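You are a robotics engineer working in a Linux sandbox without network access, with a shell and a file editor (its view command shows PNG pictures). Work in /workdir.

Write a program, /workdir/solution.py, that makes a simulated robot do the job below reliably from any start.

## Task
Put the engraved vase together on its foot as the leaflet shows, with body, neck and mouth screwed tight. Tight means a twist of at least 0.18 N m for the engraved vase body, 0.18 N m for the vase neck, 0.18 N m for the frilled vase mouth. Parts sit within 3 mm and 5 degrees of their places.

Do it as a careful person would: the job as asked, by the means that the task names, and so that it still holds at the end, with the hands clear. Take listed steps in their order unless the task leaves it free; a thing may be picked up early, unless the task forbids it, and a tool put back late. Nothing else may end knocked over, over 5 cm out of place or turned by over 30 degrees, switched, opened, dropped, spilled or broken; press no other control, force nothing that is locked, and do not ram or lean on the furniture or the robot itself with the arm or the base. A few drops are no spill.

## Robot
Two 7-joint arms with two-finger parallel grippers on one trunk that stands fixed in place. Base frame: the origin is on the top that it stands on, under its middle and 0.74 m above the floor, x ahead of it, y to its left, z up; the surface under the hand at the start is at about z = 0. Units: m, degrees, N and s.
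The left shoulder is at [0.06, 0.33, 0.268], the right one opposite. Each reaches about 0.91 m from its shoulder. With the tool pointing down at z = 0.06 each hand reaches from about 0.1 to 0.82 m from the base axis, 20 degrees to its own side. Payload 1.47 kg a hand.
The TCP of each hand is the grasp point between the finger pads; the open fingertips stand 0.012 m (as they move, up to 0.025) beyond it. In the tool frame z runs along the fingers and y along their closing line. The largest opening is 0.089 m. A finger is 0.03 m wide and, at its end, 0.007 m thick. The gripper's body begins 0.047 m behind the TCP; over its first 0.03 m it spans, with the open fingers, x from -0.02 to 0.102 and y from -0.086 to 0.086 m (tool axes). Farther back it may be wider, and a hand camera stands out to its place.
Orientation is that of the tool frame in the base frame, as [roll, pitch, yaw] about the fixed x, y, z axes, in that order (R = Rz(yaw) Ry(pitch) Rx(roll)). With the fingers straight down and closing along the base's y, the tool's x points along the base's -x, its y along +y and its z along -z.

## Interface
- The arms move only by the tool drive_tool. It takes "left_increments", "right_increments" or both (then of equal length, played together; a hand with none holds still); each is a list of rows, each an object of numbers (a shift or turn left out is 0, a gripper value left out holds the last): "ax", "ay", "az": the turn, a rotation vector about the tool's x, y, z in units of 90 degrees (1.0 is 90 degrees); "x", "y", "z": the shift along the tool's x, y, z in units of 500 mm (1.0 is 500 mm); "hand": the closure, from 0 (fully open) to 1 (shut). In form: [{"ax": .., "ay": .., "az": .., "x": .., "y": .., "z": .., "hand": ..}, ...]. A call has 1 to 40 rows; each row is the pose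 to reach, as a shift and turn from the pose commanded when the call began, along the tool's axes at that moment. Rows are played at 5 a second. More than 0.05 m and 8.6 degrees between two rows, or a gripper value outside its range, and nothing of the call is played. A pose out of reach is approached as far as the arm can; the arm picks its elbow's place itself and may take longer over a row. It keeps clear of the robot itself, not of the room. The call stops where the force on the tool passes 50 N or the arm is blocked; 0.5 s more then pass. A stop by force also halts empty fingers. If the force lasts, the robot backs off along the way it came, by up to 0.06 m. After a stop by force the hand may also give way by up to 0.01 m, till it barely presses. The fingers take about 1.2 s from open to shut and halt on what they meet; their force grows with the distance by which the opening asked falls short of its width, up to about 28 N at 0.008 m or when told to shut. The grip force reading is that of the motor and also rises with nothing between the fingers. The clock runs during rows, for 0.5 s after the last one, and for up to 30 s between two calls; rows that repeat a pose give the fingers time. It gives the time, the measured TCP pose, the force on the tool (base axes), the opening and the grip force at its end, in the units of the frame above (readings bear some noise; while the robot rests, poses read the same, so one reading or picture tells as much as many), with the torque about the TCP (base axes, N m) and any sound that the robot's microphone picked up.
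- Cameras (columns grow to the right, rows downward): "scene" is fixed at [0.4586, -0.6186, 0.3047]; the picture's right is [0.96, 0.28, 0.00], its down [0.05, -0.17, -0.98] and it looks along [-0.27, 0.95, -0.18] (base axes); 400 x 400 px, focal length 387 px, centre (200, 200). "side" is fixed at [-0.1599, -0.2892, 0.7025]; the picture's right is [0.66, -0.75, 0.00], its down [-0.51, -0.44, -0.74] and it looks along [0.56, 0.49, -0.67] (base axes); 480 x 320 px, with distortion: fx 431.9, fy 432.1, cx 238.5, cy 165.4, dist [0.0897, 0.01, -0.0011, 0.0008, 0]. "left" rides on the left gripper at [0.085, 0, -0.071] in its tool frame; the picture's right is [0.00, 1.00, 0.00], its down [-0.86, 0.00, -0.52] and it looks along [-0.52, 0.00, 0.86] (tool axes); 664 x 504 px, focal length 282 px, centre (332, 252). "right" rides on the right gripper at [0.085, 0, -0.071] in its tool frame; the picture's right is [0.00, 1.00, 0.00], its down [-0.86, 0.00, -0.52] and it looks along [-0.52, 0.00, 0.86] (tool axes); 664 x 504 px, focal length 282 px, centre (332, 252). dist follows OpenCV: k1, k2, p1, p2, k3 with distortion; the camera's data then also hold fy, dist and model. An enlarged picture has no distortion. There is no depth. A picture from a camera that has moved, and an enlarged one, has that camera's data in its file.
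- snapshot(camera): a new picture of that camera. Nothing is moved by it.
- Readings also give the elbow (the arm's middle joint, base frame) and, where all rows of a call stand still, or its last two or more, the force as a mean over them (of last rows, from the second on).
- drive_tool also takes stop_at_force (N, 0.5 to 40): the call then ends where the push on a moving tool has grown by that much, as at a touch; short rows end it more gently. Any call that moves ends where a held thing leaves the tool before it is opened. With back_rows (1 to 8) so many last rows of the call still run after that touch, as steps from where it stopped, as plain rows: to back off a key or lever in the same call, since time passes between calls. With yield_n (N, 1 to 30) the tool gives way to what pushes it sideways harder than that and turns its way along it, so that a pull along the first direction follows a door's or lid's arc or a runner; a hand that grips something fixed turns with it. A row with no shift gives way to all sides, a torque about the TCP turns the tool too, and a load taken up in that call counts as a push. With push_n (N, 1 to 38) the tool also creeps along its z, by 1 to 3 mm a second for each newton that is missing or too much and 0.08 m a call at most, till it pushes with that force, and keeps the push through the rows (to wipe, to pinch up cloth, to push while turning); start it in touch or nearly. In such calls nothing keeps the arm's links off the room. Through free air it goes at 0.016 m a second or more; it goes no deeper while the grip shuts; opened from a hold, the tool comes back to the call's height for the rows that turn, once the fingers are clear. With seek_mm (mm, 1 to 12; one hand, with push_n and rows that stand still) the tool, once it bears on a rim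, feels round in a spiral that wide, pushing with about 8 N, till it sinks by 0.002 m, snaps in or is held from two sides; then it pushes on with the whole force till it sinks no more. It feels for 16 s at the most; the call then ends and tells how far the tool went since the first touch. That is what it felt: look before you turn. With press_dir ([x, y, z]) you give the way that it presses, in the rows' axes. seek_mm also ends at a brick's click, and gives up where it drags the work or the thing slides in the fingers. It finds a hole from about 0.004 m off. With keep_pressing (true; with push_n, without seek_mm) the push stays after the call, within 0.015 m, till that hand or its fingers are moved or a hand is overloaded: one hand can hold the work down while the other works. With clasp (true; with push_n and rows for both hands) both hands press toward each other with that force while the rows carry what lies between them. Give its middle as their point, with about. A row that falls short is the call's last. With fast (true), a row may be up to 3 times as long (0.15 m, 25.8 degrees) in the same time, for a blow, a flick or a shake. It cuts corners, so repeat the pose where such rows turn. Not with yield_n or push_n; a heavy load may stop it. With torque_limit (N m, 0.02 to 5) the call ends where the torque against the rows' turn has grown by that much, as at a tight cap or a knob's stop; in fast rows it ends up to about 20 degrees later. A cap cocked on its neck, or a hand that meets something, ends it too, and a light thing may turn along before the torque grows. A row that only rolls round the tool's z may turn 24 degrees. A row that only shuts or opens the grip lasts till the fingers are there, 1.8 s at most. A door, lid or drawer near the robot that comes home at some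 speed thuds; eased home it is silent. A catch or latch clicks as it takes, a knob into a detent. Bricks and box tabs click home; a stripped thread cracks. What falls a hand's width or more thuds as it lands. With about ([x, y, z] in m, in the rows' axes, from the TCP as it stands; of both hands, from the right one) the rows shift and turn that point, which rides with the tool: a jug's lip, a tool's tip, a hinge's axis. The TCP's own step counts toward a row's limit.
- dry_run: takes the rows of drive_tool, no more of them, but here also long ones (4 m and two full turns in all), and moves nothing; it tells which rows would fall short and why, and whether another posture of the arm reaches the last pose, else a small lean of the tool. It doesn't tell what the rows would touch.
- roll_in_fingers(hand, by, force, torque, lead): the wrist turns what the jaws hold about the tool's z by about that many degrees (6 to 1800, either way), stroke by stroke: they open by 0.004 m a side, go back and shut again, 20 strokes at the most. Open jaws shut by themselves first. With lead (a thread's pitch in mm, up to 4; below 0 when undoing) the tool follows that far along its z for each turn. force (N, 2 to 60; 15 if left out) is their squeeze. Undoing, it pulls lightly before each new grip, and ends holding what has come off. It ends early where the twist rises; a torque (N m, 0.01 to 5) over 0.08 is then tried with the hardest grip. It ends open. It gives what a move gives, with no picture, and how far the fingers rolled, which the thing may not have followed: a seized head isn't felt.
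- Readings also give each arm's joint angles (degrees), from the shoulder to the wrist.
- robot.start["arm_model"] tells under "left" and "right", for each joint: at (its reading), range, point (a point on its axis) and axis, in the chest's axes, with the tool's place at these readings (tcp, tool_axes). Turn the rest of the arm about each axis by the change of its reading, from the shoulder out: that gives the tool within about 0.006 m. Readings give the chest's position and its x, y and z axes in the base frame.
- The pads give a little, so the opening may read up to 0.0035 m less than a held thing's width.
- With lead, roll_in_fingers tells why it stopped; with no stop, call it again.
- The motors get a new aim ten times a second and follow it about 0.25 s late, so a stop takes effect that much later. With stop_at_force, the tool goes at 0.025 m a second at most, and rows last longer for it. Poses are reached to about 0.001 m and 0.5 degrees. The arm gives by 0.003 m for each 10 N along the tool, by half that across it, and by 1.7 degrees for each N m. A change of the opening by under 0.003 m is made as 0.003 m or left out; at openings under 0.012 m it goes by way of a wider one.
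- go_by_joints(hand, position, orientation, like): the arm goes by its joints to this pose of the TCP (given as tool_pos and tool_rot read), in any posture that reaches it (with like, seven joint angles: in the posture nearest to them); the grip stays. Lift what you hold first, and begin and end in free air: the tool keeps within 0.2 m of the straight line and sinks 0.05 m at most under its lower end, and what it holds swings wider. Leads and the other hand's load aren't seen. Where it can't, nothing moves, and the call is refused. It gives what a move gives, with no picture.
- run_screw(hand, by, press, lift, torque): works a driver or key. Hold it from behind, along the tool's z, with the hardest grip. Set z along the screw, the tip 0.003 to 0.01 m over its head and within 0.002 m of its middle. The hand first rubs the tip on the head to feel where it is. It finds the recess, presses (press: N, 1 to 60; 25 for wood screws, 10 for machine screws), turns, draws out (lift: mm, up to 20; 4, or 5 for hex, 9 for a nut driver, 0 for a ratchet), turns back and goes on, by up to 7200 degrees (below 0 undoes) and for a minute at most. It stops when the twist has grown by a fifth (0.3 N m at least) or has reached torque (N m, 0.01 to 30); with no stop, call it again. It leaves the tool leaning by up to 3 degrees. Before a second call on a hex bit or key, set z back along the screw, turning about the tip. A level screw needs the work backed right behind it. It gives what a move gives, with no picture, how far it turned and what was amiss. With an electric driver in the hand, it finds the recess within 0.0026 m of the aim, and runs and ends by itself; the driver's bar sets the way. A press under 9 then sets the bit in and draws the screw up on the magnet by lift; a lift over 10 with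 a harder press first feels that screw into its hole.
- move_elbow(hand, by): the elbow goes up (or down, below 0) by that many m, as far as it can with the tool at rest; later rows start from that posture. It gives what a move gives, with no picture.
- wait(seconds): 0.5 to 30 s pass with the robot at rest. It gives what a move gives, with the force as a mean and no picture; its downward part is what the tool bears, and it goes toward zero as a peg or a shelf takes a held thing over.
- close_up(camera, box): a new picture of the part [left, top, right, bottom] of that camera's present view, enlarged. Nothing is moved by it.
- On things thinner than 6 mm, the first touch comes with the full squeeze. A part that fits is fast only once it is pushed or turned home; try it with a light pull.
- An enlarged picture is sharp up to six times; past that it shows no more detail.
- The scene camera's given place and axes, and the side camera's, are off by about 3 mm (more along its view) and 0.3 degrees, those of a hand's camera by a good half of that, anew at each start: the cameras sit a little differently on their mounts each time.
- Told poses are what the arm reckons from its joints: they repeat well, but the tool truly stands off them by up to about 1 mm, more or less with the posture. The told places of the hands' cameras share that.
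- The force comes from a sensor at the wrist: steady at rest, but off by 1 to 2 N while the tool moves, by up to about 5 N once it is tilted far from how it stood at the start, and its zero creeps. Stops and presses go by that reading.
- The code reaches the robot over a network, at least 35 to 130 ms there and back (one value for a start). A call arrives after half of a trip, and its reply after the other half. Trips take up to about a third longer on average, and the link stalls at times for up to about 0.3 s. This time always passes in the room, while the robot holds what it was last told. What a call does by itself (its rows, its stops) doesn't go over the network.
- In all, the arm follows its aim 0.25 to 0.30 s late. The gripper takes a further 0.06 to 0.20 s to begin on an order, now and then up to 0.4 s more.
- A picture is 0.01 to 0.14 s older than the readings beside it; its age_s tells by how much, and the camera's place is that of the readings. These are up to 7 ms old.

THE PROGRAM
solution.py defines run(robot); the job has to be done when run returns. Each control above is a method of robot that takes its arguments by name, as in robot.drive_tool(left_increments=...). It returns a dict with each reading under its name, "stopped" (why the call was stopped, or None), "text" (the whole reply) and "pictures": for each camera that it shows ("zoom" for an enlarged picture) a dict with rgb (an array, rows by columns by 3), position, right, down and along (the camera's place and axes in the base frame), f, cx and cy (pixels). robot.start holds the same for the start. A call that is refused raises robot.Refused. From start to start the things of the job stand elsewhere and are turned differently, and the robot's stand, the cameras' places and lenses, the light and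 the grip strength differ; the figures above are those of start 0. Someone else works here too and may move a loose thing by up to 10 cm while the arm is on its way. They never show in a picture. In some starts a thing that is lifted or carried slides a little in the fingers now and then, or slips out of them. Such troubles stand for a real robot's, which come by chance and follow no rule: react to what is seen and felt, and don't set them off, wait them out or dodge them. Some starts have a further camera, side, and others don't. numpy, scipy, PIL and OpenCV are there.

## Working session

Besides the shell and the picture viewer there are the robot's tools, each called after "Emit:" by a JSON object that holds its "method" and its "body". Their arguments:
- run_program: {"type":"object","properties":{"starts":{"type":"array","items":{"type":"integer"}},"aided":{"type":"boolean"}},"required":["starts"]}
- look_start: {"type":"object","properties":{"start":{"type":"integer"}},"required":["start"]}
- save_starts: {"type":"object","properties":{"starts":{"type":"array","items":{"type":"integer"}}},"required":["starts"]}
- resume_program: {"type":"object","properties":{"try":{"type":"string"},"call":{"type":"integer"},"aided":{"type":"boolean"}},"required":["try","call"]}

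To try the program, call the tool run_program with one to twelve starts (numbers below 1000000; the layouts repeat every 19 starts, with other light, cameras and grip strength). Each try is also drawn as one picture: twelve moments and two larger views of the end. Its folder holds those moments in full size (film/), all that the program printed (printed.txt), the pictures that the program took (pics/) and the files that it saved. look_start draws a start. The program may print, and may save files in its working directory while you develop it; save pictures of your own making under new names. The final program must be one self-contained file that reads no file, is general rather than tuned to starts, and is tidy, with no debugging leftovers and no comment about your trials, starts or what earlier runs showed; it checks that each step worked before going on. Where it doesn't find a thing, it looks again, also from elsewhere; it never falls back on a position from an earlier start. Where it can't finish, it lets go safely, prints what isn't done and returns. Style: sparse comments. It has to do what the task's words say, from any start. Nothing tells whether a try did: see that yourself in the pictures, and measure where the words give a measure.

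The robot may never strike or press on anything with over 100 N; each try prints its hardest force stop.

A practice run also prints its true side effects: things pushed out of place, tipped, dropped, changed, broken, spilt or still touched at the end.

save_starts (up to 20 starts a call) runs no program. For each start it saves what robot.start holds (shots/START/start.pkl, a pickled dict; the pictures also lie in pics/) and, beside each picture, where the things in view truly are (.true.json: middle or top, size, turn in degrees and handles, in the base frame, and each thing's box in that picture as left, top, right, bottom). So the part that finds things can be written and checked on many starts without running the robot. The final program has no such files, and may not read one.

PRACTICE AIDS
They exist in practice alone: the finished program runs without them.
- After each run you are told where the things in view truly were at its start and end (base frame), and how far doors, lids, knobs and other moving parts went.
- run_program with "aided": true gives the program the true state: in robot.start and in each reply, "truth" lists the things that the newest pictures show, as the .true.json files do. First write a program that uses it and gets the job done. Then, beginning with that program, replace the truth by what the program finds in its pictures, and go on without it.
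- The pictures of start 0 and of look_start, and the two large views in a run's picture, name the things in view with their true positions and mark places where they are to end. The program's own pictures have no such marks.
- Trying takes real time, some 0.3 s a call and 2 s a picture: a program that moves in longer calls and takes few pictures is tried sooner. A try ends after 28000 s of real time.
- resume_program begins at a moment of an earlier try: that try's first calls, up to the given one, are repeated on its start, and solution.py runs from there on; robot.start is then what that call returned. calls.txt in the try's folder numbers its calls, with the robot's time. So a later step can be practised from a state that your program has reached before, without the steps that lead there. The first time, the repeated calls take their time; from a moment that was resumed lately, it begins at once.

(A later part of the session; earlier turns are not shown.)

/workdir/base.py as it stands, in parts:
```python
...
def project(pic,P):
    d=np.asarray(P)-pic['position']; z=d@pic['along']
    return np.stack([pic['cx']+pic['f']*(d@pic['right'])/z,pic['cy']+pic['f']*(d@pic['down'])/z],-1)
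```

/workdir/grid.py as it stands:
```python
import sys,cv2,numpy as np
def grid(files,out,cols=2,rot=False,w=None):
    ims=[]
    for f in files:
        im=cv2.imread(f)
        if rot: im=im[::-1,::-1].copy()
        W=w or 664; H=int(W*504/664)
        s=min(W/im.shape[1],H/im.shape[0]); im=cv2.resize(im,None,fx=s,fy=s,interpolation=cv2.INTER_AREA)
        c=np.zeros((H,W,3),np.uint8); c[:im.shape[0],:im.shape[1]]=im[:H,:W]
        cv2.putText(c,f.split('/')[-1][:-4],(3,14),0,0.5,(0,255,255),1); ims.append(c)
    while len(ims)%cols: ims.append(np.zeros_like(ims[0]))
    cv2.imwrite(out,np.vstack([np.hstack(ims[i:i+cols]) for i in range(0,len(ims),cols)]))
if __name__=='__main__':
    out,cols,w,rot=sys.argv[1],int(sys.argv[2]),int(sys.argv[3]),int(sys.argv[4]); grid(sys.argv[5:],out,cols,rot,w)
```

```bash
cd /workdir; ls runs/004_start0/pics/*.png; Z=($(ls runs/004_start0/pics/*.png)); python3 grid.py v/a.png 3 560 0 ${Z[@]:4:4} ${Z[9]} ${Z[11]} ${Z[@]:12}
```

```text
runs/004_start0/pics/000_left.png
runs/004_start0/pics/000_right.png
runs/004_start0/pics/000_scene.png
runs/004_start0/pics/000_side.png
runs/004_start0/pics/003_zoom.png
runs/004_start0/pics/007_zoom.png
runs/004_start0/pics/011_zoom.png
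runs/004_start0/pics/015_zoom.png
runs/004_start0/pics/018_zoom.png
runs/004_start0/pics/022_zoom.png
runs/004_start0/pics/025_zoom.png
runs/004_start0/pics/029_zoom.png
runs/004_start0/pics/034_right.png
runs/004_start0/pics/038_left.png
runs/004_start0/pics/039_side.png
```

View /workdir/v/a.png

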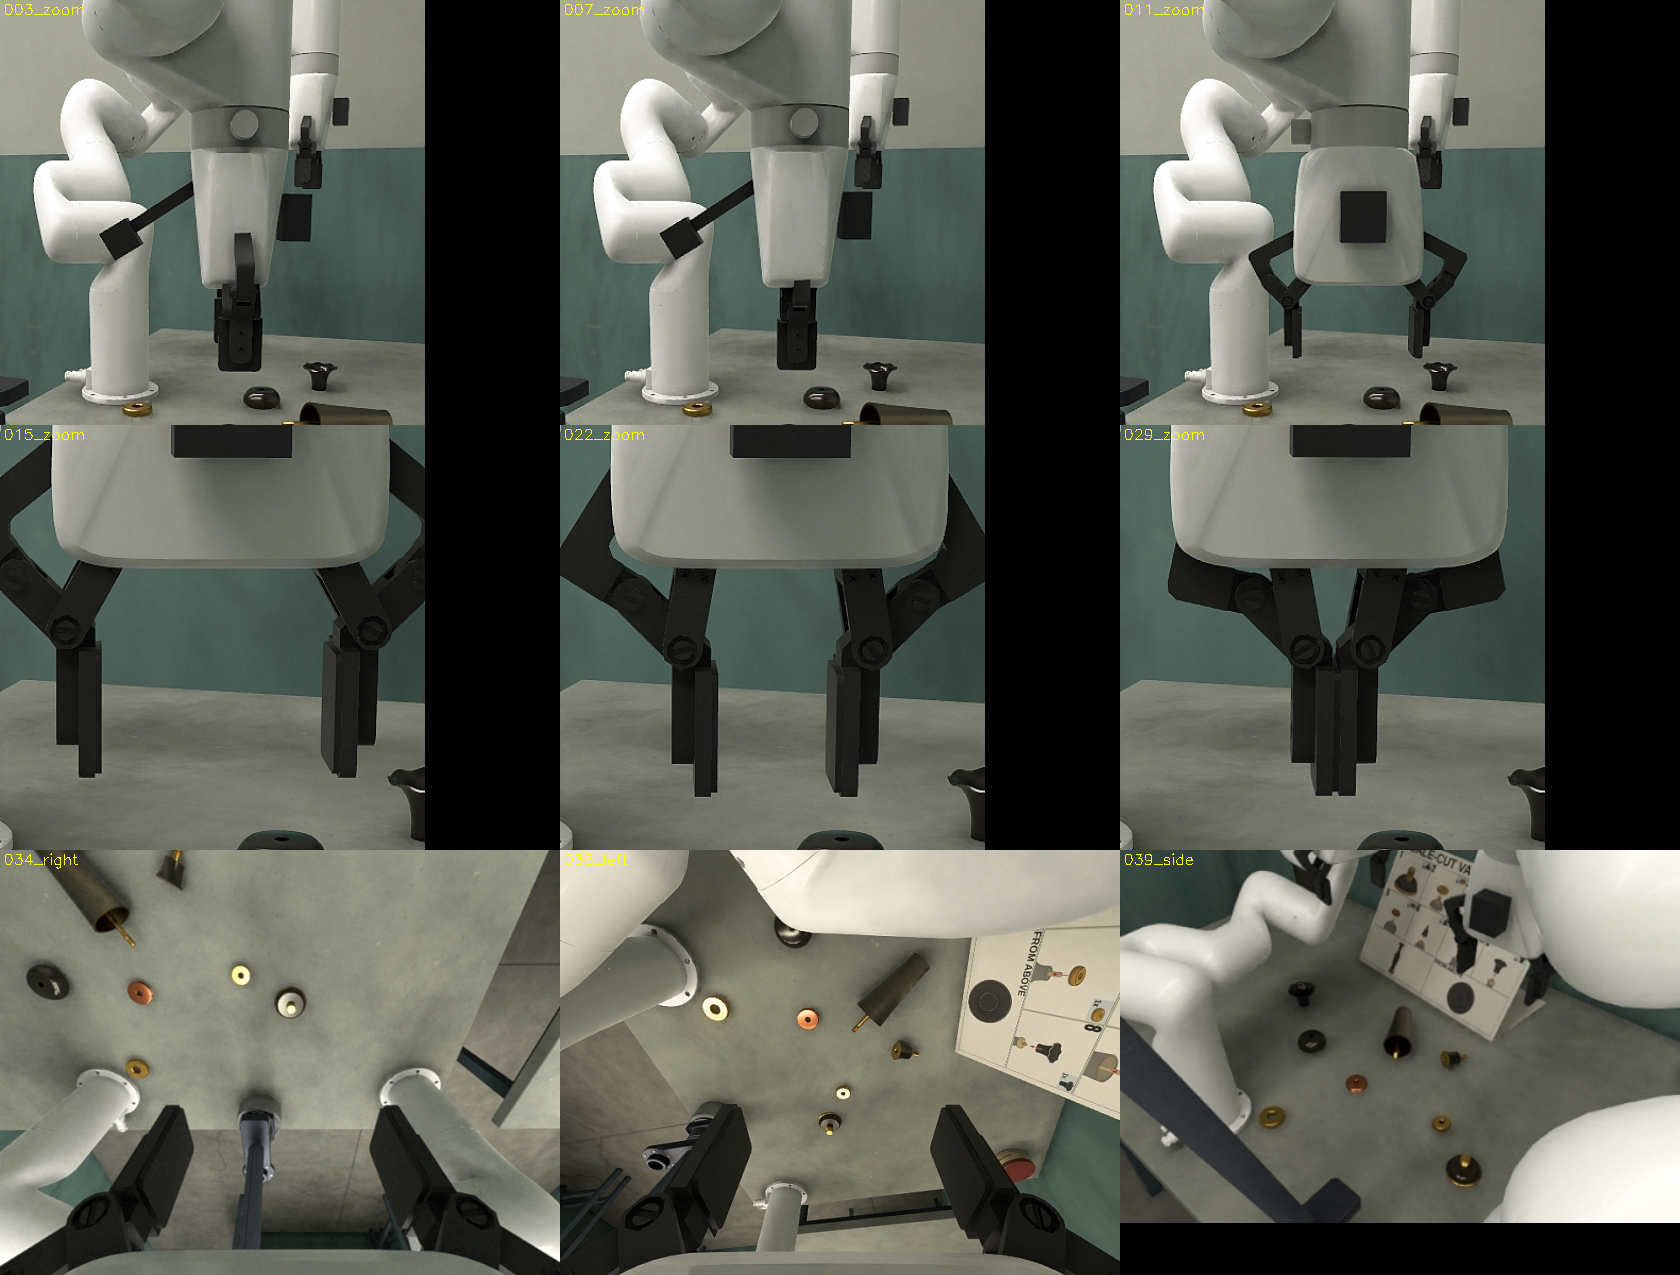

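```bash
cd /workdir
cat > kin.py <<'E'
import numpy as np
from scipy.spatial.transform import Rotation as Rot
class Chain:
    def __init__(s,m,chest):
        s.at=np.radians(m['at']); s.lim=np.radians(m['range']); s.pt=np.array(m['point'])+chest
        s.ax=np.array(m['axis']); s.ax/=np.linalg.norm(s.ax,axis=1)[:,None]
        s.tcp=np.array(m['tcp'])+chest; s.R=Rot.from_matrix(np.array(m['tool_axes']).T).as_matrix()
    def fk(s,q):
        R=np.eye(3); t=np.zeros(3); P=[];A=[]
        for i in range(7):
            P.append(R@s.pt[i]+t); A.append(R@s.ax[i])
            r=Rot.from_rotvec(s.ax[i]*(q[i]-s.at[i])).as_matrix()
            t=t+R@(s.pt[i]-r@s.pt[i]); R=R@r
        return R@s.tcp+t,R@s.R,np.array(P),np.array(A)
E
python3 - <<'E'
import pickle,numpy as np
from kin import *
np.set_printoptions(precision=4,suppress=True)
for st in (0,5):
  d=pickle.load(open(f'shots/{st}/start.pkl','rb'))
  for h in ('left','right'):
    c=Chain(d['arm_model'][h],np.array(d['chest position']))
    p,R,P,A=c.fk(np.zeros(7)); print(h,p,'\n',R,'\n',np.hstack([P,A]))
d=pickle.load(open(f'shots/0/start.pkl','rb'))
c=Chain(d['arm_model']['left'],np.array(d['chest position']))
p,R,P,A=c.fk(np.radians([30.3, -42.9, -30.6, 169.1, -86.6, 18.8, -103.8])); print(p,Rot.from_matrix(R).as_euler('xyz',degrees=True))
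p,R,P,A=c.fk(np.radians([156.1, -100.0, -19.7, 114.6, -55.1, 156.3, -175.2])); print(p,Rot.from_matrix(R).as_euler('xyz',degrees=True))
E
```

```text
left [-0.041   0.3301  1.1505] 
 [[-1.     -0.     -0.    ]
 [ 0.     -1.     -0.0001]
 [-0.     -0.0001  1.    ]] 
 [[ 0.06    0.3302  0.2681  0.      0.     -1.    ]
 [ 0.06    0.3302  0.2681 -0.      1.      0.    ]
 [ 0.0601  0.3302  0.5612 -0.0001 -0.     -1.    ]
 [ 0.1125  0.3302  0.5611  0.      1.      0.0001]
 [ 0.0351  0.3301  0.9037 -0.0001  0.     -1.    ]
 [ 0.0351  0.3301  0.9037  0.      1.      0.    ]
 [-0.041   0.3302  1.0007  0.      0.0001 -1.    ]]
right [-0.041  -0.3297  1.1504] 
 [[-1.     -0.0001 -0.    ]
 [ 0.0001 -1.     -0.0001]
 [-0.     -0.0001  1.    ]] 
 [[ 0.06   -0.3298  0.2681  0.      0.      1.    ]
 [ 0.06   -0.3298  0.2681  0.0001  1.      0.    ]
 [ 0.06   -0.3298  0.5611  0.0001 -0.      1.    ]
 [ 0.1125 -0.3297  0.5611  0.      1.      0.0001]
 [ 0.035  -0.3298  0.9036  0.     -0.      1.    ]
 [ 0.035  -0.3298  0.9036  0.0001  1.      0.    ]
 [-0.041  -0.3298  1.0006 -0.     -0.0001  1.    ]]
left [-0.0408  0.3301  1.1502] 
 [[-1.      0.0002  0.0001]
 [-0.0002 -1.      0.    ]
 [ 0.0001  0.      1.    ]] 
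 [[ 0.06    0.3301  0.2679  0.      0.     -1.    ]
 [ 0.06    0.3301  0.2679 -0.      1.      0.    ]
 [ 0.06    0.3301  0.5609 -0.0001 -0.     -1.    ]
 [ 0.1126  0.3301  0.5609 -0.      1.      0.    ]
 [ 0.0352  0.3301  0.9034 -0.0001  0.0001 -1.    ]
 [ 0.0352  0.3301  0.9034 -0.0001  1.      0.    ]
 [-0.0408  0.33    1.0004 -0.0001 -0.     -1.    ]]
right [-0.0408 -0.33    1.1501] 
 [[-1.     -0.      0.0001]
 [ 0.     -1.     -0.0001]
 [ 0.0001 -0.0001  1.    ]] 
 [[ 0.06   -0.3299  0.2679  0.      0.      1.    ]
 [ 0.06   -0.3299  0.2679 -0.0001  1.      0.    ]
 [ 0.0601 -0.3299  0.5609  0.0001 -0.      1.    ]
 [ 0.1125 -0.3299  0.5609 -0.      1.      0.0001]
 [ 0.0351 -0.3299  0.9034  0.0001 -0.      1.    ]
 [ 0.0351 -0.3299  0.9034 -0.      1.      0.0001]
 [-0.0409 -0.33    1.0003  0.0001 -0.0001  1.    ]]
[0.4204 0.2697 0.2003] [-179.8863   45.4726 -179.9612]
[0.3496 0.2502 0.3502] [-179.8429   -0.0602   77.8799]
```

```bash
cd /workdir; mkdir -p src; cat > src/a_geom.py <<'E'
import cv2
import numpy as np
from scipy import ndimage
from scipy.optimize import least_squares
from scipy.spatial.transform import Rotation

UP = np.array([0.0, 0.0, 1.0])
FULL = 0.0888
HANDS = ("left", "right")
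OTHER = {"left": "right", "right": "left"}


# ---------------------------------------------------------------- geometry

def unit(v):
    v = np.asarray(v, float)
    return v / np.maximum(np.linalg.norm(v, axis=-1, keepdims=True), 1e-12)


def length(v):
    return float(np.linalg.norm(v))


def angle(a, b):
    return float(np.degrees(np.arccos(np.clip(unit(a) @ unit(b), -1, 1))))


def heading(degrees):
    return np.array([np.cos(np.radians(degrees)), np.sin(np.radians(degrees)), 0.0])


def bearing(v):
    return float(np.degrees(np.arctan2(v[1], v[0])))


def turn(axis, degrees):
    return Rotation.from_rotvec(unit(axis) * np.radians(degrees)).as_matrix()


def align(a, b):
    """The smallest rotation that takes direction a to b."""
    axis = np.cross(a, b)
    return turn(axis if length(axis) > 1e-9 else frame(a)[:, 0], angle(a, b))


def frame(z, x=None):
    z = unit(z)
    x = np.eye(3)[np.argmin(np.abs(z))] if x is None else np.asarray(x, float)
    x = unit(x - z * (x @ z))
    return np.column_stack([x, np.cross(z, x), z])


def downward(yaw, tilt=0.0):
    """Tool pointing down, its camera looking towards yaw; tilt swings the fingers that way too."""
    R = frame(-UP, -heading(yaw))
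    return turn(R[:, 1], -tilt) @ R


def fingertip(width):
    """How far the fingertips stand beyond the TCP at an opening."""
    return float(np.sqrt(0.055 ** 2 - (0.0355 - (FULL - width) / 2) ** 2) - 0.030)


def segment_distance(points, a, b):
    ab = b - a
    t = np.clip((points - a) @ ab / max(ab @ ab, 1e-12), 0, 1)
    return np.linalg.norm(points - a - t[..., None] * ab, axis=-1)
E
cat > src/c_kin.py <<'E'


# ---------------------------------------------------------------- kinematics

def hand_balls(width):
    """Balls (x, y, z, radius) in the tool frame that cover the gripper at an opening."""
    tip = fingertip(width)
    balls = []
    for side in (-1, 1):
        for x in (-0.011, 0.0, 0.011):
            balls += [(x, side * (width / 2 + 0.004), tip - dz, 0.005) for dz in (0.004, 0.016, 0.030)]
        balls += [(0, side * (width / 2 + 0.009), tip - dz, 0.009) for dz in (0.016, 0.030)]
        balls += [(0, side * (width / 2 + 0.012), tip - 0.045, 0.013),
                  (0, side * (width / 2 + 0.030), tip - 0.072, 0.016),
                  (0, side * 0.028, -0.070, 0.029), (0, side * 0.02, -0.115, 0.037)]
    balls += [(0, 0, -0.070, 0.027), (0, 0, -0.160, 0.045), (-0.042, 0, -0.100, 0.028),
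              (0.085, 0, -0.077, 0.022), (0.055, 0, -0.100, 0.013)]
    return np.array(balls)


class Chain:
    """One arm's joints, for batches of postures (radians)."""

    def __init__(self, model, chest):
        self.zero = np.radians(model["at"])
        self.limits = np.radians(model["range"])
        self.points = np.array(model["point"]) + chest
        self.axes = unit(model["axis"])
        self.tcp = np.array(model["tcp"]) + chest
        self.tool = Rotation.from_matrix(np.array(model["tool_axes"]).T).as_matrix()
        self.shoulder = self.points[0]
        self.sense = float(np.sign(self.axes[0, 2]))
        self.skew = np.array([np.cross(np.eye(3), a) for a in self.axes])

    def forward(self, q):
        q = np.atleast_2d(q)
        R, t = np.tile(np.eye(3), (len(q), 1, 1)), np.zeros((len(q), 3))
        points, axes = [], []
        for i, K in enumerate(self.skew):
            points.append(R @ self.points[i] + t)
            axes.append(R @ self.axes[i])
            a = (q[:, i] - self.zero[i])[:, None, None]
            R = R @ (np.eye(3) + np.sin(a) * K + (1 - np.cos(a)) * (K @ K))
            t = points[-1] - R @ self.points[i]
        return R @ self.tcp + t, R @ self.tool, np.stack(points, 1), np.stack(axes, 1)

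    def jacobian(self, q):
        p, R, points, axes = self.forward(q)
        J = np.concatenate([np.cross(axes, p[:, None] - points), 0.3 * axes], 2)
        return p, R, J.transpose(0, 2, 1)

    def solve(self, p, R, q, rounds=30):
        """The postures next to q that reach the poses, and which of them do."""
        q = np.array(np.atleast_2d(q))
        for _ in range(rounds):
            at, turned, J = self.jacobian(q)
            twist = Rotation.from_matrix(R @ turned.transpose(0, 2, 1)).as_rotvec()
            error = np.concatenate([p - at, 0.3 * twist], 1)
            miss = np.linalg.norm(error, axis=1)
            if miss.max() < 2e-5:
                break
            damping = (1e-5 + 0.02 * miss ** 2)[:, None, None] * np.eye(6)
            step = (J.transpose(0, 2, 1) @ np.linalg.solve(J @ J.transpose(0, 2, 1) + damping,
                                                           error[..., None]))[..., 0]
            q += step / np.maximum(1, np.abs(step).max(1, keepdims=True) / 0.5)
            q = np.clip(q, self.limits[:, 0] + 0.02, self.limits[:, 1] - 0.02)
        return q, miss < 3e-4

    def seeds(self, p, R):
        """Plain elbow-up postures to start the search for a pose from."""
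        wrist = p - 0.25 * R[:, 2] - self.shoulder
        swing = np.arctan2(wrist[1], wrist[0])
        out = []
        for elbow in (0.0, -0.6, 0.6, -1.2, 1.2):
            q = np.array([self.sense * swing - 0.7 * elbow, -0.1, elbow, 2.2, 0.0, 1.0, 0.0])
            if np.hypot(*wrist[:2]) < 0.25:
                q[1] = -0.7
            spin = np.arange(-2.5, 2.6, 0.5)
            options = np.array([np.r_[q[:4], roll, bend, last] for roll in (-1.2, 0.0, 1.2)
                                for bend in (0.4, 1.0, 1.6) for last in spin])
            fit = np.einsum("nij,ij->n", self.forward(options)[1], R) - 0.2 * np.abs(options[:, 4])
            out.append(options[np.argmax(fit)])
        return np.array(out)

    def room(self, q):
        """Angle left to the nearest joint limit."""
        return np.minimum(q - self.limits[:, 0], self.limits[:, 1] - q).min(-1)

    def strain(self, q):
        """How awkward the postures are."""
        q = np.atleast_2d(q)
        spare = np.minimum(q - self.limits[:, 0], self.limits[:, 1] - q)
        least = np.linalg.svd(self.jacobian(q)[2], compute_uv=False)[:, -1]
        return (6 * (np.maximum(0, 0.5 - spare) ** 2).sum(1) + 0.25 * q[:, 2] ** 2 + 0.1 * q[:, 4] ** 2
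                + 0.02 * q[:, 6] ** 2 + 20 * np.maximum(0, 0.1 - least))

    def balls(self, q, tool_balls):
        """Centres (posture, ball, 3) and radii: upper arm 0-3, forearm 4-8, wrist 9-11, then the hand."""
        p, R, points, axes = self.forward(q)
        shoulder, upper, elbow, wrist = points[:, 1], points[:, 2], points[:, 3], points[:, 4]
        fore = unit(axes[:, 4] * np.einsum("ni,ni->n", axes[:, 4], wrist - elbow)[:, None])
        centres = [shoulder + t * (upper - shoulder) for t in (0.0, 0.33, 0.66)] + [elbow]
        centres += [wrist - d * fore for d in (0.30, 0.23, 0.16, 0.08, 0.0)]
        centres += [points[:, 6] - d * R[:, :, 2] for d in (0.10, 0.055)] + [(wrist + points[:, 6]) / 2]
        radii = [0.085, 0.075, 0.065, 0.09, 0.075, 0.055, 0.06, 0.07, 0.075, 0.052, 0.047, 0.055]
        hand = p[:, None] + np.einsum("nij,bj->nbi", R, tool_balls[:, :3])
        return np.concatenate([np.stack(centres, 1), hand], 1), np.r_[radii, tool_balls[:, 3]]
E
cat > /tmp/t.py <<'E'
import pickle,time
exec(open('src/a_geom.py').read()+open('src/c_kin.py').read())
np.set_printoptions(precision=3,suppress=True,linewidth=150)
d=pickle.load(open('shots/0/start.pkl','rb'))
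c=Chain(d['arm_model']['left'],np.array(d['chest position']))
print(downward(0),downward(0,30))
for p,R in (([0.35,0.1,0.02],downward(140)),([0.35,0.1,0.02],downward(90,-50)),([0.35,-0.15,0.02],downward(120,-50)),([0.086,0.463,0.02],downward(0)),([0.121,0.248,0.02],downward(90))):
    t=time.time(); p=np.array(p); q,ok=c.solve(p,R,c.seeds(p,R)); print(time.time()-t); print(np.c_[np.degrees(q),ok,c.strain(q)])
E
python3 /tmp/t.py
```

```text
[[-1.  0.  0.]
 [ 0.  1.  0.]
 [ 0.  0. -1.]] [[-0.866  0.     0.5  ]
 [ 0.     1.     0.   ]
 [-0.5    0.    -0.866]]
0.005649566650390625
[[ 38.518   7.292  -0.079 149.765   0.034  22.946  -1.591   1.      0.366]
 [ 69.497   8.491 -29.342 149.589  10.534  23.351  -9.265   1.      0.681]
 [  7.559   8.474  29.167 149.594 -10.442  23.343   6.064   1.      0.677]
 [ 91.92   12.08  -49.964 148.981  22.427  24.859 -17.943   1.      1.07 ]
 [-15.03   12.071  49.945 148.988 -22.396  24.849  14.786   1.      1.069]]
0.005254983901977539
[[  13.481   12.229    4.724  152.547   94.555   45.992 -160.087    1.       0.775]
 [  44.519   13.52   -26.168  152.713   96.772   52.417 -159.399    1.       0.804]
 [ -16.962   14.915   35.036  152.43    92.019   39.012 -160.56     1.       1.038]
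 [  77.925   23.356  -59.162  153.189  101.184   65.34  -157.412    1.       1.331]
 [ -44.378   25.99    62.199  152.498   86.255   25.676 -160.273    1.       1.65 ]]
0.00575566291809082
[[ 57.058  40.037   1.099 137.138  -1.573 -47.146  -0.819   1.      0.007]
 [ 69.611  41.005 -13.597 136.854  -8.449 -47.768  12.06    1.      0.017]
 [ 45.908  41.032  14.179 137.059   4.669 -47.316 -12.373   1.      0.017]
 [ 85.638  46.029 -32.644 135.827 -17.36  -50.134  30.188   1.      0.096]
 [ 31.265  45.485  31.669 136.386  13.402 -48.815 -29.258   1.      0.087]]
0.010489463806152344
[[ -77.669 -114.854    1.451  179.854    1.202  101.643  101.542    0.       3.345]
 [ -73.97  -114.854    4.229  179.854    3.428  101.994  103.314    0.       3.349]
 [ -83.957 -114.854   -4.197  179.854   -3.396  102.021   98.784    0.       3.344]
 [ -71.536 -114.854    3.336  179.854    2.477  102.522  105.222    0.       3.35 ]
 [ -86.186 -114.854   -2.614  179.854   -1.855  102.531   96.825    0.       3.339]]
0.010442495346069336
[[  47.209 -114.854   -6.823  179.854   -5.226  114.466  -39.017    0.       3.28 ]
 [ -90.981  -66.911 -121.679  179.854 -121.384   97.085 -141.259    0.       3.921]
 [ 158.066 -114.854   42.706  179.854   22.579  150.288   26.998    0.       3.654]
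 [-136.716 -114.854  -80.265  179.854  -73.635  160.58  -173.854    0.       6.439]
 [ 173.854  -48.274  120.058  179.854  132.797   78.823   87.1      0.       5.338]]
```

```bash
cd /workdir; cat > /tmp/t.py <<'E'
import pickle,time
exec(open('src/a_geom.py').read()+open('src/c_kin.py').read())
np.set_printoptions(precision=2,suppress=True,linewidth=150)
d=pickle.load(open('shots/0/start.pkl','rb'))
c=Chain(d['arm_model']['left'],np.array(d['chest position']))
rng=np.random.default_rng(0)
for p,R in (([0.086,0.463,0.03],downward(-10)),([0.086,0.463,0.03],downward(-100,20)),([0.159,0.436,0.025],downward(-43)),([0.159,0.436,0.025],downward(-133,15)),([0.159,0.436,0.025],downward(-133,20))):
    p=np.array(p); S=rng.uniform(c.limits[:,0],c.limits[:,1],(600,7))
    q,ok=c.solve(p,R,S,60); q=q[ok]; s=c.strain(q); o=np.argsort(s)
    print(p,ok.sum()); print(np.c_[np.degrees(q[o]),s[o]][:40:8])
E
python3 /tmp/t.py
```

```text
[0.09 0.46 0.03] 98
[[   5.52  -31.61  -61.69  173.59  126.55  -35.04  -14.34    2.33]
 [ -10.18  -18.23  -52.15  169.44  145.76  -26.02  -39.44    2.51]
 [-141.81  -15.58   48.62  168.5  -151.15  -24.69 -130.85    2.67]
 [ -32.97  -11.06  -37.11  166.93  162.69  -22.85  -63.54    2.99]
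 [ -53.84   -8.74  -20.83  166.23  171.78  -22.14  -76.83    3.54]]
[0.09 0.46 0.03] 263
[[ -10.08   52.22  -84.46  157.44 -125.14  -58.69  111.43    1.14]
 [  31.07  -53.71  -95.11  157.58  124.46  -59.47 -109.3     1.28]
 [  28.79  -73.7   -92.17  160.09  114.33  -75.59  -97.42    1.37]
 [ -69.66  -26.2   -12.94  177.87   -7.77   48.11    5.92    1.42]
 [ -95.85  -27.07   22.32  177.66   14.4    48.87   -9.06    1.52]]
[0.16 0.44 0.03] 88
[[  43.71  -33.69  -68.46  172.98  120.5   -36.77  -10.24    2.3 ]
 [  47.69  -42.88  -72.25  174.62  113.01  -44.74   -2.6     2.4 ]
 [  27.37  -15.11  -59.2   167.35  146.78  -24.1   -43.06    2.64]
 [  54.77  -80.82  -85.63  177.32   94.8   -81.01    9.07    2.88]
 [-125.19   81.42   94.21  177.33   94.61  -81.61    9.12    3.03]]
[0.16 0.44 0.03] 215
[[-118.88   56.49   88.17  160.89  117.86  -60.33 -103.49    1.21]
 [-120.11   75.89   89.16  162.93  108.83  -76.92  -94.28    1.43]
 [  63.91  -39.16  -96.08  158.12  130.03  -47.08 -117.28    1.74]
 [-101.82  -70.69   81.67  174.44   68.4    81.72  -46.38    1.97]
 [ -70.48  -31.19   34.79  179.66   26.3    45.61  -16.67    2.01]]
[0.16 0.44 0.03] 293
[[ -47.98  -21.38    1.32  176.22    0.76   45.16   -0.47    1.05]
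 [  21.65   58.78  -83.78  156.3  -120.61  -63.36  107.2     1.08]
 [  23.17   69.11  -85.6   157.57 -115.32  -71.81  101.3     1.13]
 [ -34.44  -21.97  -15.97  176.11   -8.9    45.54    6.11    1.18]
 [  16.51   40.8   -76.75  153.38 -133.51  -50.    122.25    1.26]]
```

```bash
cd /workdir; cat > /tmp/t.py <<'E'
import pickle,numpy as np,cv2
from base import project
ims=[]
for s,c in ((0,'scene'),(2,'scene'),(12,'scene'),(13,'scene'),(14,'scene'),(8,'scene')):
    p=pickle.load(open(f'shots/{s}/start.pkl','rb'))['pictures'][c]
    im=cv2.resize(p['rgb'],None,fx=1.4,fy=1.4,interpolation=cv2.INTER_CUBIC)
    for x in np.arange(-0.2,0.11,0.05):
        for z in np.arange(0,0.61,0.05):
            u,v=(project(p,[x,0,z])*1.4).astype(int); cv2.circle(im,(u,v),2,(255,0,0) if abs(x)<1e-6 else (255,255,0),-1)
    ims.append(im)
cv2.imwrite('v/a.png',np.vstack([np.hstack(ims[:3]),np.hstack(ims[3:])])[:,:,::-1])
E
PYTHONPATH=. python3 /tmp/t.py
```

```text
Traceback (most recent call last):
  File "/tmp/t.py", line 1, in <module>
    import pickle,numpy as np,cv2
ModuleNotFoundError: No module named 'cv2'
```

View /workdir/v/a.png

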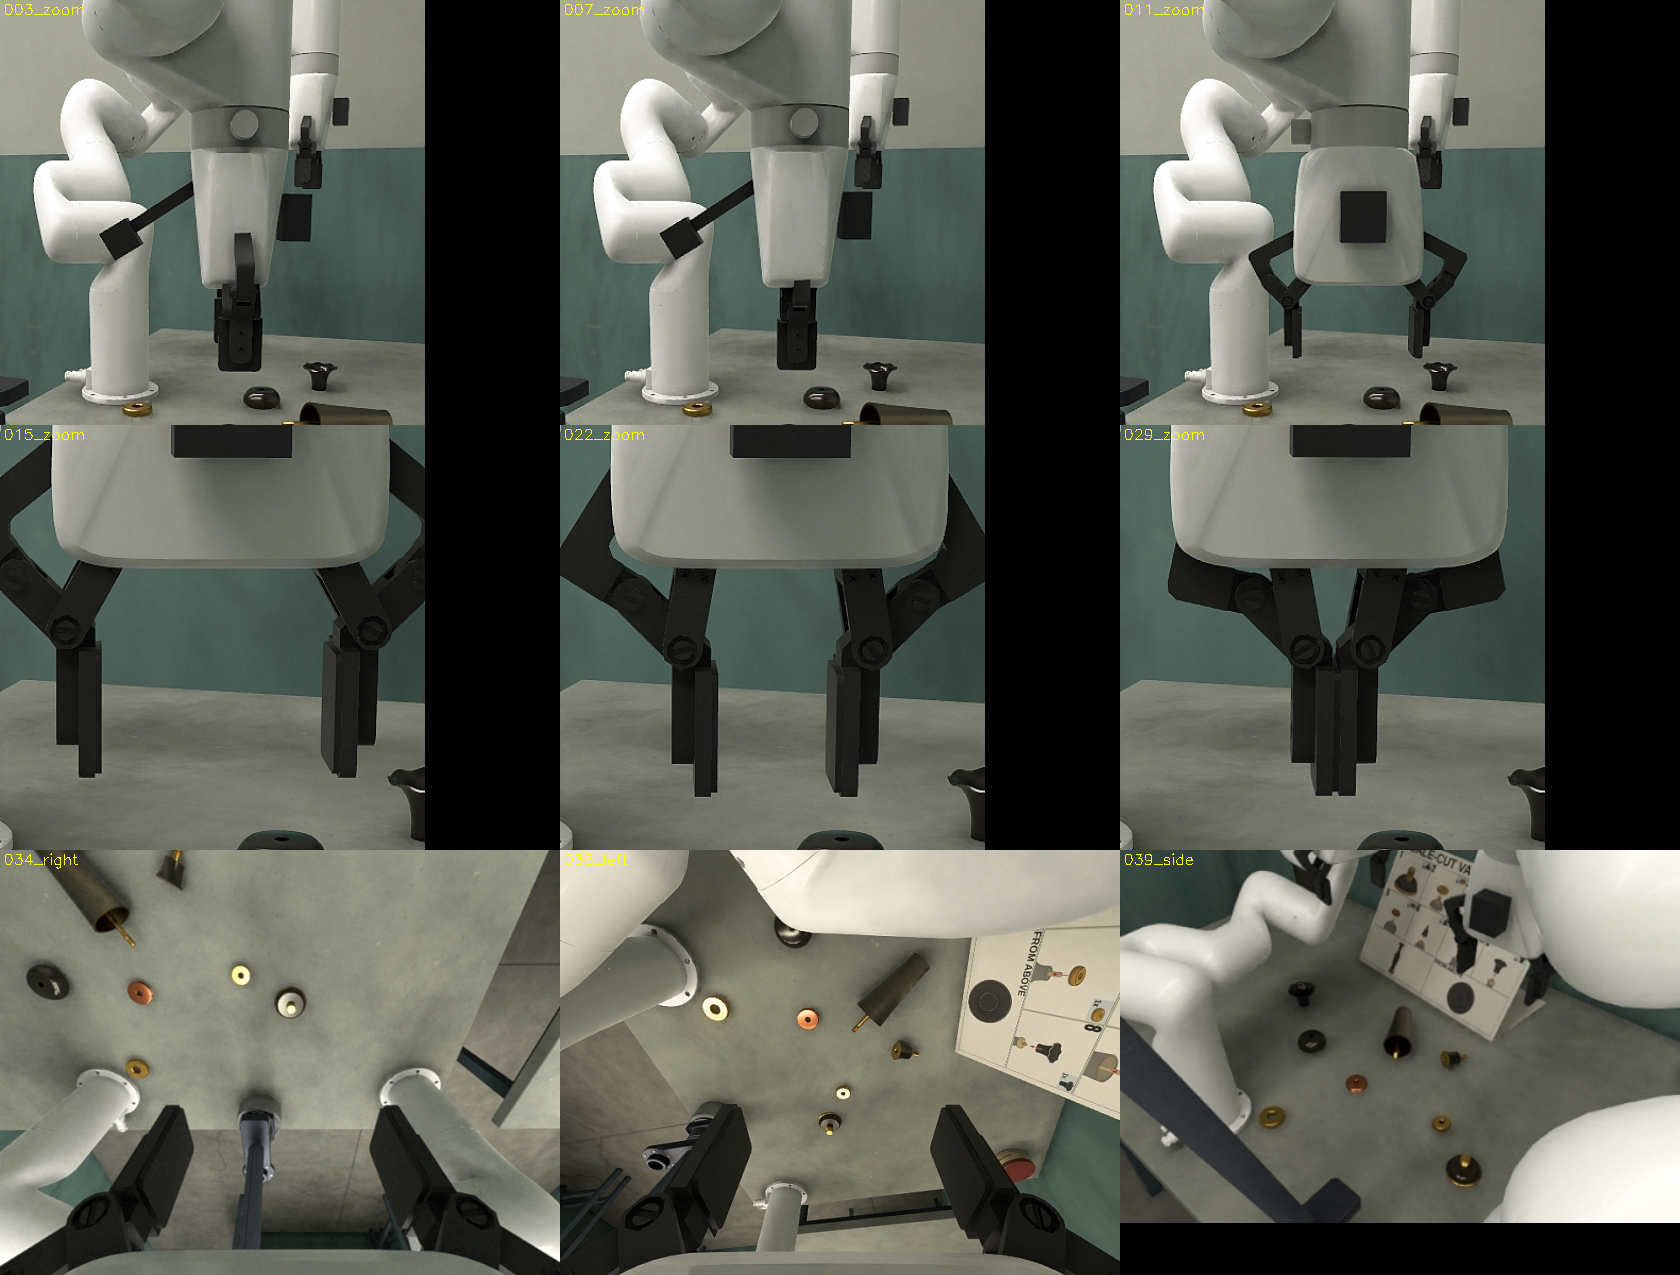

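```bash
cd /workdir; python3 - < /tmp/t.py && python3 -c "
import cv2; im=cv2.imread('v/a.png'); cv2.imwrite('v/a.png',im[:560,:1120])"
```

```text
(no output)
```

View /workdir/v/a.png

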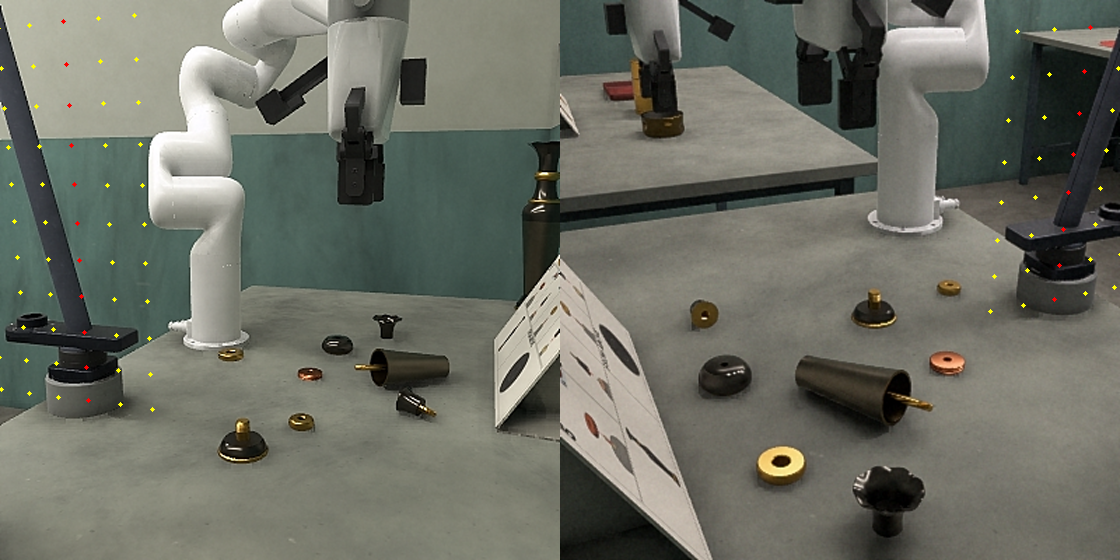

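```bash
cd /workdir
cat > src/b_parts.py <<'E'


# ---------------------------------------------------------------- parts

class Part:
    """A turned part, given by its outline: (radius, height) in mm from its underside."""

    def __init__(self, name, outline):
        self.name = name
        self.outline = np.array(outline, float) / 1000
        self.radius, self.height = self.outline.max(0)
        grid = np.zeros((360, 200), np.uint8)
        cv2.fillPoly(grid, [np.round(self.outline * 2000 + [0, 0]).astype(np.int32)], 1)
        cv2.fillPoly(grid, [np.round(self.outline * 2000 + [0, 0]).astype(np.int32)], 1)
        grid = np.pad(grid, ((100, 100), (0, 0)))
        self.field = ndimage.distance_transform_edt(grid == 0) / 2000

    def distance(self, points, pose):
        d = points - pose.p
        z = d @ pose.axis
        r = np.sqrt(np.maximum((d * d).sum(-1) - z * z, 0))
        row, col = z * 2000 + 100, r * 2000
        i, j = np.clip(row, 0, 559).astype(int), np.clip(col, 0, 199).astype(int)
        return np.hypot(self.field[i, j], np.hypot(row - i, col - j) / 2000)

    def balls(self, pose):
        n = max(1, int(round(self.height / self.radius)))
        heights = (np.arange(n) + 0.5) * self.height / n
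        return np.c_[pose.p + heights[:, None] * pose.axis, np.full(n, self.radius)]


class Pose:
    """The middle of a part's underside and the direction of its axis."""

    def __init__(self, p, axis=UP):
        self.p, self.axis = np.array(p, float), unit(axis)

    def at(self, height):
        return self.p + height * self.axis

    def into(self, p, R):
        return Pose(R.T @ (self.p - p), R.T @ self.axis)

    def out_of(self, p, R):
        return Pose(p + R @ self.p, R @ self.axis)


FOOT = Part("vase foot", [(0, 0), (29, 0), (29, 3), (27, 4), (26, 10), (21, 17), (8, 17), (8, 38), (0, 38)])
WIDE = Part("wide bead ring", [(0, 0), (23, 0), (23, 11), (0, 11)])
BODY = Part("engraved vase body", [(0, 0), (18, 0), (29, 120), (4, 120), (4, 156), (0, 156)])
SHOULDER = Part("vase shoulder", [(0, 0), (29, 0), (29, 15), (18, 25), (0, 25)])
REEDED = Part("reeded bead ring", [(0, 0), (20, 0), (20, 9), (0, 9)])
NECK = Part("vase neck", [(0, 0), (17.5, 0), (12, 28), (4, 28), (4, 49), (0, 49)])
SMALL = Part("small bead ring", [(0, 0), (16.5, 0), (16.5, 11), (0, 11)])
MOUTH = Part("frilled vase mouth", [(0, 0), (12, 0), (14, 25), (29, 40), (0, 40)])
PARTS = [FOOT, WIDE, BODY, SHOULDER, REEDED, NECK, SMALL, MOUTH]
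E
cat > src/d_arm.py <<'E'


# ---------------------------------------------------------------- room and arms

class Trouble(Exception):
    """A step that did not work out."""


class Room:
    """What the arms have to keep clear of."""

    STAND = [((0, 0, 0), (0, 0, 0.05), 0.058), ((0.05, 0, 0.098), (-0.11, 0, 0.098), 0.032),
             ((-0.01, 0, 0.1), (-0.17, 0, 0.75), 0.028)]

    def __init__(self):
        self.poses = {}
        self.posts = []
        self.leaflet = (np.array([0.48, 0.1, 0.0]), heading(0), 0.5)

    def leaflet_distance(self, points):
        edge, back, half = self.leaflet
        d = points - edge
        slope = 0.85 * (d @ back) - 0.52 * d[..., 2]
        out = np.stack([-slope, np.abs(d @ np.cross(UP, back)) - half, d[..., 2] - 0.27, -(d @ back)], -1)
        return np.maximum(out.max(-1), np.linalg.norm(np.maximum(out[..., :3], 0), axis=-1) * 0.8 + np.minimum(out.max(-1), 0))

    def distance(self, points, skip=()):
        """Distance to everything but the table and the arms."""
        d = np.minimum(self.leaflet_distance(points), 0.76 - points[..., 0])
        for a, b, r in self.STAND + self.posts:
            d = np.minimum(d, segment_distance(points, np.array(a, float), np.array(b, float)) - r)
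        for part, pose in self.poses.items():
            if part not in skip:
                d = np.minimum(d, part.distance(points, pose))
        return d


class Arm:
    def __init__(self, cell, name):
        self.cell, self.name = cell, name
        start = cell.robot.start
        self.chain = Chain(start["arm_model"][name], np.array(start["chest position"]))
        self.base = self.chain.shoulder * [1, 1, 0]
        self.held = None
        self.in_hand = None

    def read(self, key):
        return self.cell.state[f"{self.name}_{key}"]

    @property
    def other(self):
        return self.cell.arms[OTHER[self.name]]

    @property
    def q(self):
        return np.radians(self.read("joint angles"))

    @property
    def p(self):
        return np.array(self.read("tool_pos"))

    @property
    def R(self):
        return Rotation.from_euler("xyz", self.read("tool_rot"), degrees=True).as_matrix()

    @property
    def width(self):
        return self.read("grip_width")

    def tool_balls(self, width=None):
        balls = hand_balls(self.width if width is None else width)
        return np.vstack([balls, self.held.balls(self.in_hand)]) if self.held else balls

    def clearance(self, q, tool=None, skip=(), table=True, other=True):
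        """The least gap, for each posture, to the room, the other arm and the arm itself."""
        centres, radii = self.chain.balls(q, self.tool_balls() if tool is None else tool)
        gap = self.cell.room.distance(centres, skip) - radii
        gap = np.minimum(gap, centres[..., 2] - radii + (0 if table else 0.03) * (radii < 0.01))
        for arm, first, radius in ((self, 7, 0.046), (self.other, 0, 0.048)):
            part = centres[:, first:]
            column = np.minimum(segment_distance(part, arm.base, arm.base + 0.25 * UP) - radius,
                                np.hypot(np.maximum(np.linalg.norm(part[..., :2] - arm.base[:2], axis=-1) - 0.064, 0),
                                         np.maximum(part[..., 2] - 0.012, 0)))
            gap[:, first:] = np.minimum(gap[:, first:], column - radii[first:])
        gap = gap.min(1)
        for near, far, slack in ((slice(0, 3), slice(9, None), 0.03), (slice(4, 8), slice(12, None), 0.025)):
            apart = np.linalg.norm(centres[:, near, None] - centres[:, None, far], axis=-1)
            gap = np.minimum(gap, (apart - radii[near, None] - radii[far]).min((1, 2)) + slack)
        theirs, their_radii = self.other.chain.balls(self.other.q, self.other.tool_balls())
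        count = None if other else 1
        apart = np.linalg.norm(centres[:, :, None] - theirs[0, :count], axis=-1)
        return np.minimum(gap, (apart - radii[:, None] - their_radii[:count]).min((1, 2)))

    def postures(self, p, R):
        q, ok = self.chain.solve(p, R, self.chain.seeds(p, R))
        return q[ok]

    def track(self, q, poses):
        """Follows poses from the postures q, as drive_tool would. Gives all postures met and who got through."""
        trail, alive = [], np.ones(len(q), bool)
        for p, R in poses:
            moved, ok = self.chain.solve(p, R, q, 10)
            alive &= ok & (np.abs(moved - q).max(1) < 0.6) & (self.chain.room(moved) > 0.04)
            q = moved
            trail.append(q)
        return np.stack(trail, 1), alive

    def route(self, goal):
        """Joint-space corners of a clear way to the goal."""
        start = self.q
        ends = self.clearance(np.array([start, goal]))

        def clear(a, b):
            qs = np.linspace(a, b, 2 + int(np.abs(b - a).max() / 0.04))
            need = np.minimum(0.03, np.minimum(ends[0] - 0.002 + 0.04 * np.abs(qs - start).max(1),
                                               ends[1] - 0.002 + 0.04 * np.abs(qs - goal).max(1)))
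            return bool((self.clearance(qs) >= need).all())

        if clear(start, goal):
            return [goal]
        random = np.random.default_rng(int(1000 * self.cell.state["time"]))
        trees = [[[start]], [[goal]]]
        for i in range(600):
            mine, theirs = trees[i % 2], trees[1 - i % 2]
            aim = start + random.random() * (goal - start) + random.normal(0, 0.2 + i / 600, 7)
            aim = np.clip(aim, self.chain.limits[:, 0] + 0.06, self.chain.limits[:, 1] - 0.06)
            branch = min(mine, key=lambda b: length(b[-1] - aim))
            aim = branch[-1] + (aim - branch[-1]) * min(1, 0.9 / length(aim - branch[-1]))
            if not clear(branch[-1], aim):
                continue
            mine.append(branch + [aim])
            facing = min(theirs, key=lambda b: length(b[-1] - aim))
            if clear(aim, facing[-1]):
                way = (mine[-1] + facing[::-1])[::1 if i % 2 == 0 else -1]
                corners, k = [], 0
                while k < len(way) - 1:
                    k = next(j for j in range(len(way) - 1, k, -1) if j == k + 1 or clear(way[k], way[j]))
                    corners.append(way[k])
                return corners
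        raise Trouble(f"no clear way for the {self.name} arm")

    def travel(self, goal):
        """Goes by the joints to a posture, in legs short enough to be run as planned."""
        for corner in self.route(goal):
            start = self.q
            for legs in range(1, 9):
                p = self.chain.forward(np.linspace(start, corner, 6 * legs + 1))[0]
                runs = [p[6 * i:6 * i + 7] for i in range(legs)]
                if all(segment_distance(run, run[0], run[-1]).max() < 0.07
                       and run[:, 2].min() > min(run[0, 2], run[-1, 2]) - 0.02 for run in runs):
                    break
            for q in np.linspace(start, corner, legs + 1)[1:]:
                if np.abs(q - self.q).max() < 0.002:
                    continue
                p, R = (v[0] for v in self.chain.forward(q)[:2])
                self.cell.call("go_by_joints", hand=self.name, position=p.tolist(), like=np.degrees(q).tolist(),
                               orientation=Rotation.from_matrix(R).as_euler("xyz", degrees=True).tolist())
                if length(self.p - p) > 0.01:
                    raise Trouble(f"the {self.name} arm stopped on its way: {self.cell.state['stopped']}")

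    def rows(self, shift, spin=(0, 0, 0), step=0.03, swing=7.0, width=None):
        """Rows for a straight shift (m) and turn (degrees) in the tool's axes."""
        n = int(np.clip(np.ceil(max(length(shift) / step, length(spin) / swing)), 1, 40))
        move = np.r_[np.asarray(shift) / 0.5, np.asarray(spin) / 90]
        rows = [dict(zip(("x", "y", "z", "ax", "ay", "az"), (move * (i + 1) / n).tolist())) for i in range(n)]
        if width is not None:
            for row in rows:
                row["hand"] = float(np.clip(1 - width / FULL, 0, 1))
        return rows

    def drive(self, rows, **options):
        return self.cell.call("drive_tool", **{f"{self.name}_increments": rows}, **options)

    def line(self, p, R=None, step=0.03, width=None, **options):
        spin = np.zeros(3) if R is None else Rotation.from_matrix(self.R.T @ R).as_rotvec(degrees=True)
        return self.drive(self.rows(self.R.T @ (p - self.p), spin, step, width=width), **options)

    def jaws(self, width):
        self.drive(self.rows((0, 0, 0), width=width))
        return self.width


class Cell:
    """The robot, its latest readings and what is known of the room."""

    def __init__(self, robot):
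        self.robot, self.state = robot, dict(robot.start)
        self.room = Room()
        self.arms = {name: Arm(self, name) for name in HANDS}

    def call(self, control, **arguments):
        try:
            reply = getattr(self.robot, control)(**arguments)
        except self.robot.Refused as refusal:
            raise Trouble(f"{control} was refused: {refusal}") from None
        self.state.update(reply)
        return reply
E
cat > build.sh <<'E'
#!/bin/bash
# usage: build.sh [dev tail files]
cd /workdir; cat src/*.py "$@" > solution.py; python3 -c "import ast;ast.parse(open('solution.py').read())"
E
chmod +x build.sh; mkdir -p dev; cat > dev/util.py <<'E'


import pickle
np.set_printoptions(precision=4, suppress=True, linewidth=160)
BYNAME = {p.name: p for p in PARTS}
def true_pose(t):
    part = BYNAME[t['name']]
    tl = np.radians(t['tilt'])
    axis = np.cos(tl) * UP + np.sin(tl) * heading(t['yaw']) * (-1 if part is BODY else 1)
    return Pose(np.array(t['centre']) - axis * part.height / 2, axis)
def load_truth(cell, truth):
    for t in truth:
        if t['name'] in BYNAME:
            cell.room.poses[BYNAME[t['name']]] = true_pose(t)
        elif t['name'] == 'leaflet':
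            back = heading(t['yaw'] + 90)
            cell.room.leaflet = (np.array(t['centre']) * [1, 1, 0] - 0.0965 * back, back, 0.21)
def proj(pic, P):
    d = np.asarray(P) - pic['position']; z = d @ pic['along']
    return np.stack([pic['cx'] + pic['f'] * (d @ pic['right']) / z, pic['cy'] + pic['f'] * (d @ pic['down']) / z], -1)
def dzoom(cell, cam, pic, P, size):
    H, W = pic['rgb'].shape[:2]
    u, v = proj(pic, P); half = max(H / 12, size * pic['f'] / ((P - pic['position']) @ pic['along'])); hw = half * W / H
    u = np.clip(u, hw, W - hw); v = np.clip(v, half, H - half)
    return cell.call('close_up', camera=cam, box=[int(u - hw), int(v - half), int(u + hw), int(v + half)])['pictures']['zoom']
E
cat > dev/e1.py <<'E'
def run(robot):
    cell = Cell(robot); load_truth(cell, robot.start['truth'])
    L, Rr = cell.arms['left'], cell.arms['right']
    park = {'left': np.radians([-50, -25, 0, 135, 0, 45, 0]), 'right': np.radians([-50, -25, 0, 135, 0, 45, 0])}
    for a in (L, Rr):
        a.travel(park[a.name]); print(a.p, np.degrees(a.q), cell.state['time'])
    out = {}
    cam = np.array([0.085, 0, -0.071])
    for part, pose in list(cell.room.poses.items()):
        arm = L if pose.p[1] > 0.1 else Rr
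        arm.other.travel(park[arm.other.name])
        c = pose.at(part.height / 2)
        lying = abs(pose.axis[2]) < 0.5
        for el, dist, tilt in ((90, 0.16 if part is not BODY else 0.22, -20), (50, 0.16, 0), (50, 0.16, 0), (14, 0.25, 35)):
            best = None
            for yaw in range(0, 360, 15):
                if any(k[0] == part.name and k[1] == el and abs((k[2] - yaw + 180) % 360 - 180) < 80 for k in out): continue
                R = downward(yaw, tilt)
                eye = c + dist * (np.sin(np.radians(el)) * UP - np.cos(np.radians(el)) * heading(yaw))
                p = eye - R @ cam
                q = arm.postures(p, R)
                if not len(q): continue
                gap = arm.clearance(q)
                ray = np.linspace(eye, c + 0.1 * (c - eye), 30)
                if cell.room.distance(ray, [part]).min() < 0.03: continue
                cost = arm.chain.strain(q) + 100 * (gap < 0.012)
                if lying and el == 50: cost -= 3 * abs(heading(yaw) @ pose.axis)
                if best is None or cost.min() < best[0]: best = (cost.min(), q[cost.argmin()], yaw)
            if best is None or best[0] > 50: print('none', part.name, el); continue
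            try: arm.travel(best[1])
            except Trouble as e: print(part.name, el, e); continue
            print(part.name, el, best[2], np.degrees(arm.q - best[1]).round(1), cell.state['time'])
            pic = cell.call('snapshot', camera=arm.name)['pictures'][arm.name]
            z = dzoom(cell, arm.name, pic, c, max(part.radius, part.height / 2) * 1.25)
            out[(part.name, el, best[2])] = (z, arm.name, arm.p, arm.R, pose.p, pose.axis)
    pickle.dump(out, open('views.pkl', 'wb'))
E
./build.sh dev/util.py dev/e1.py
```

```text
(no output)
```

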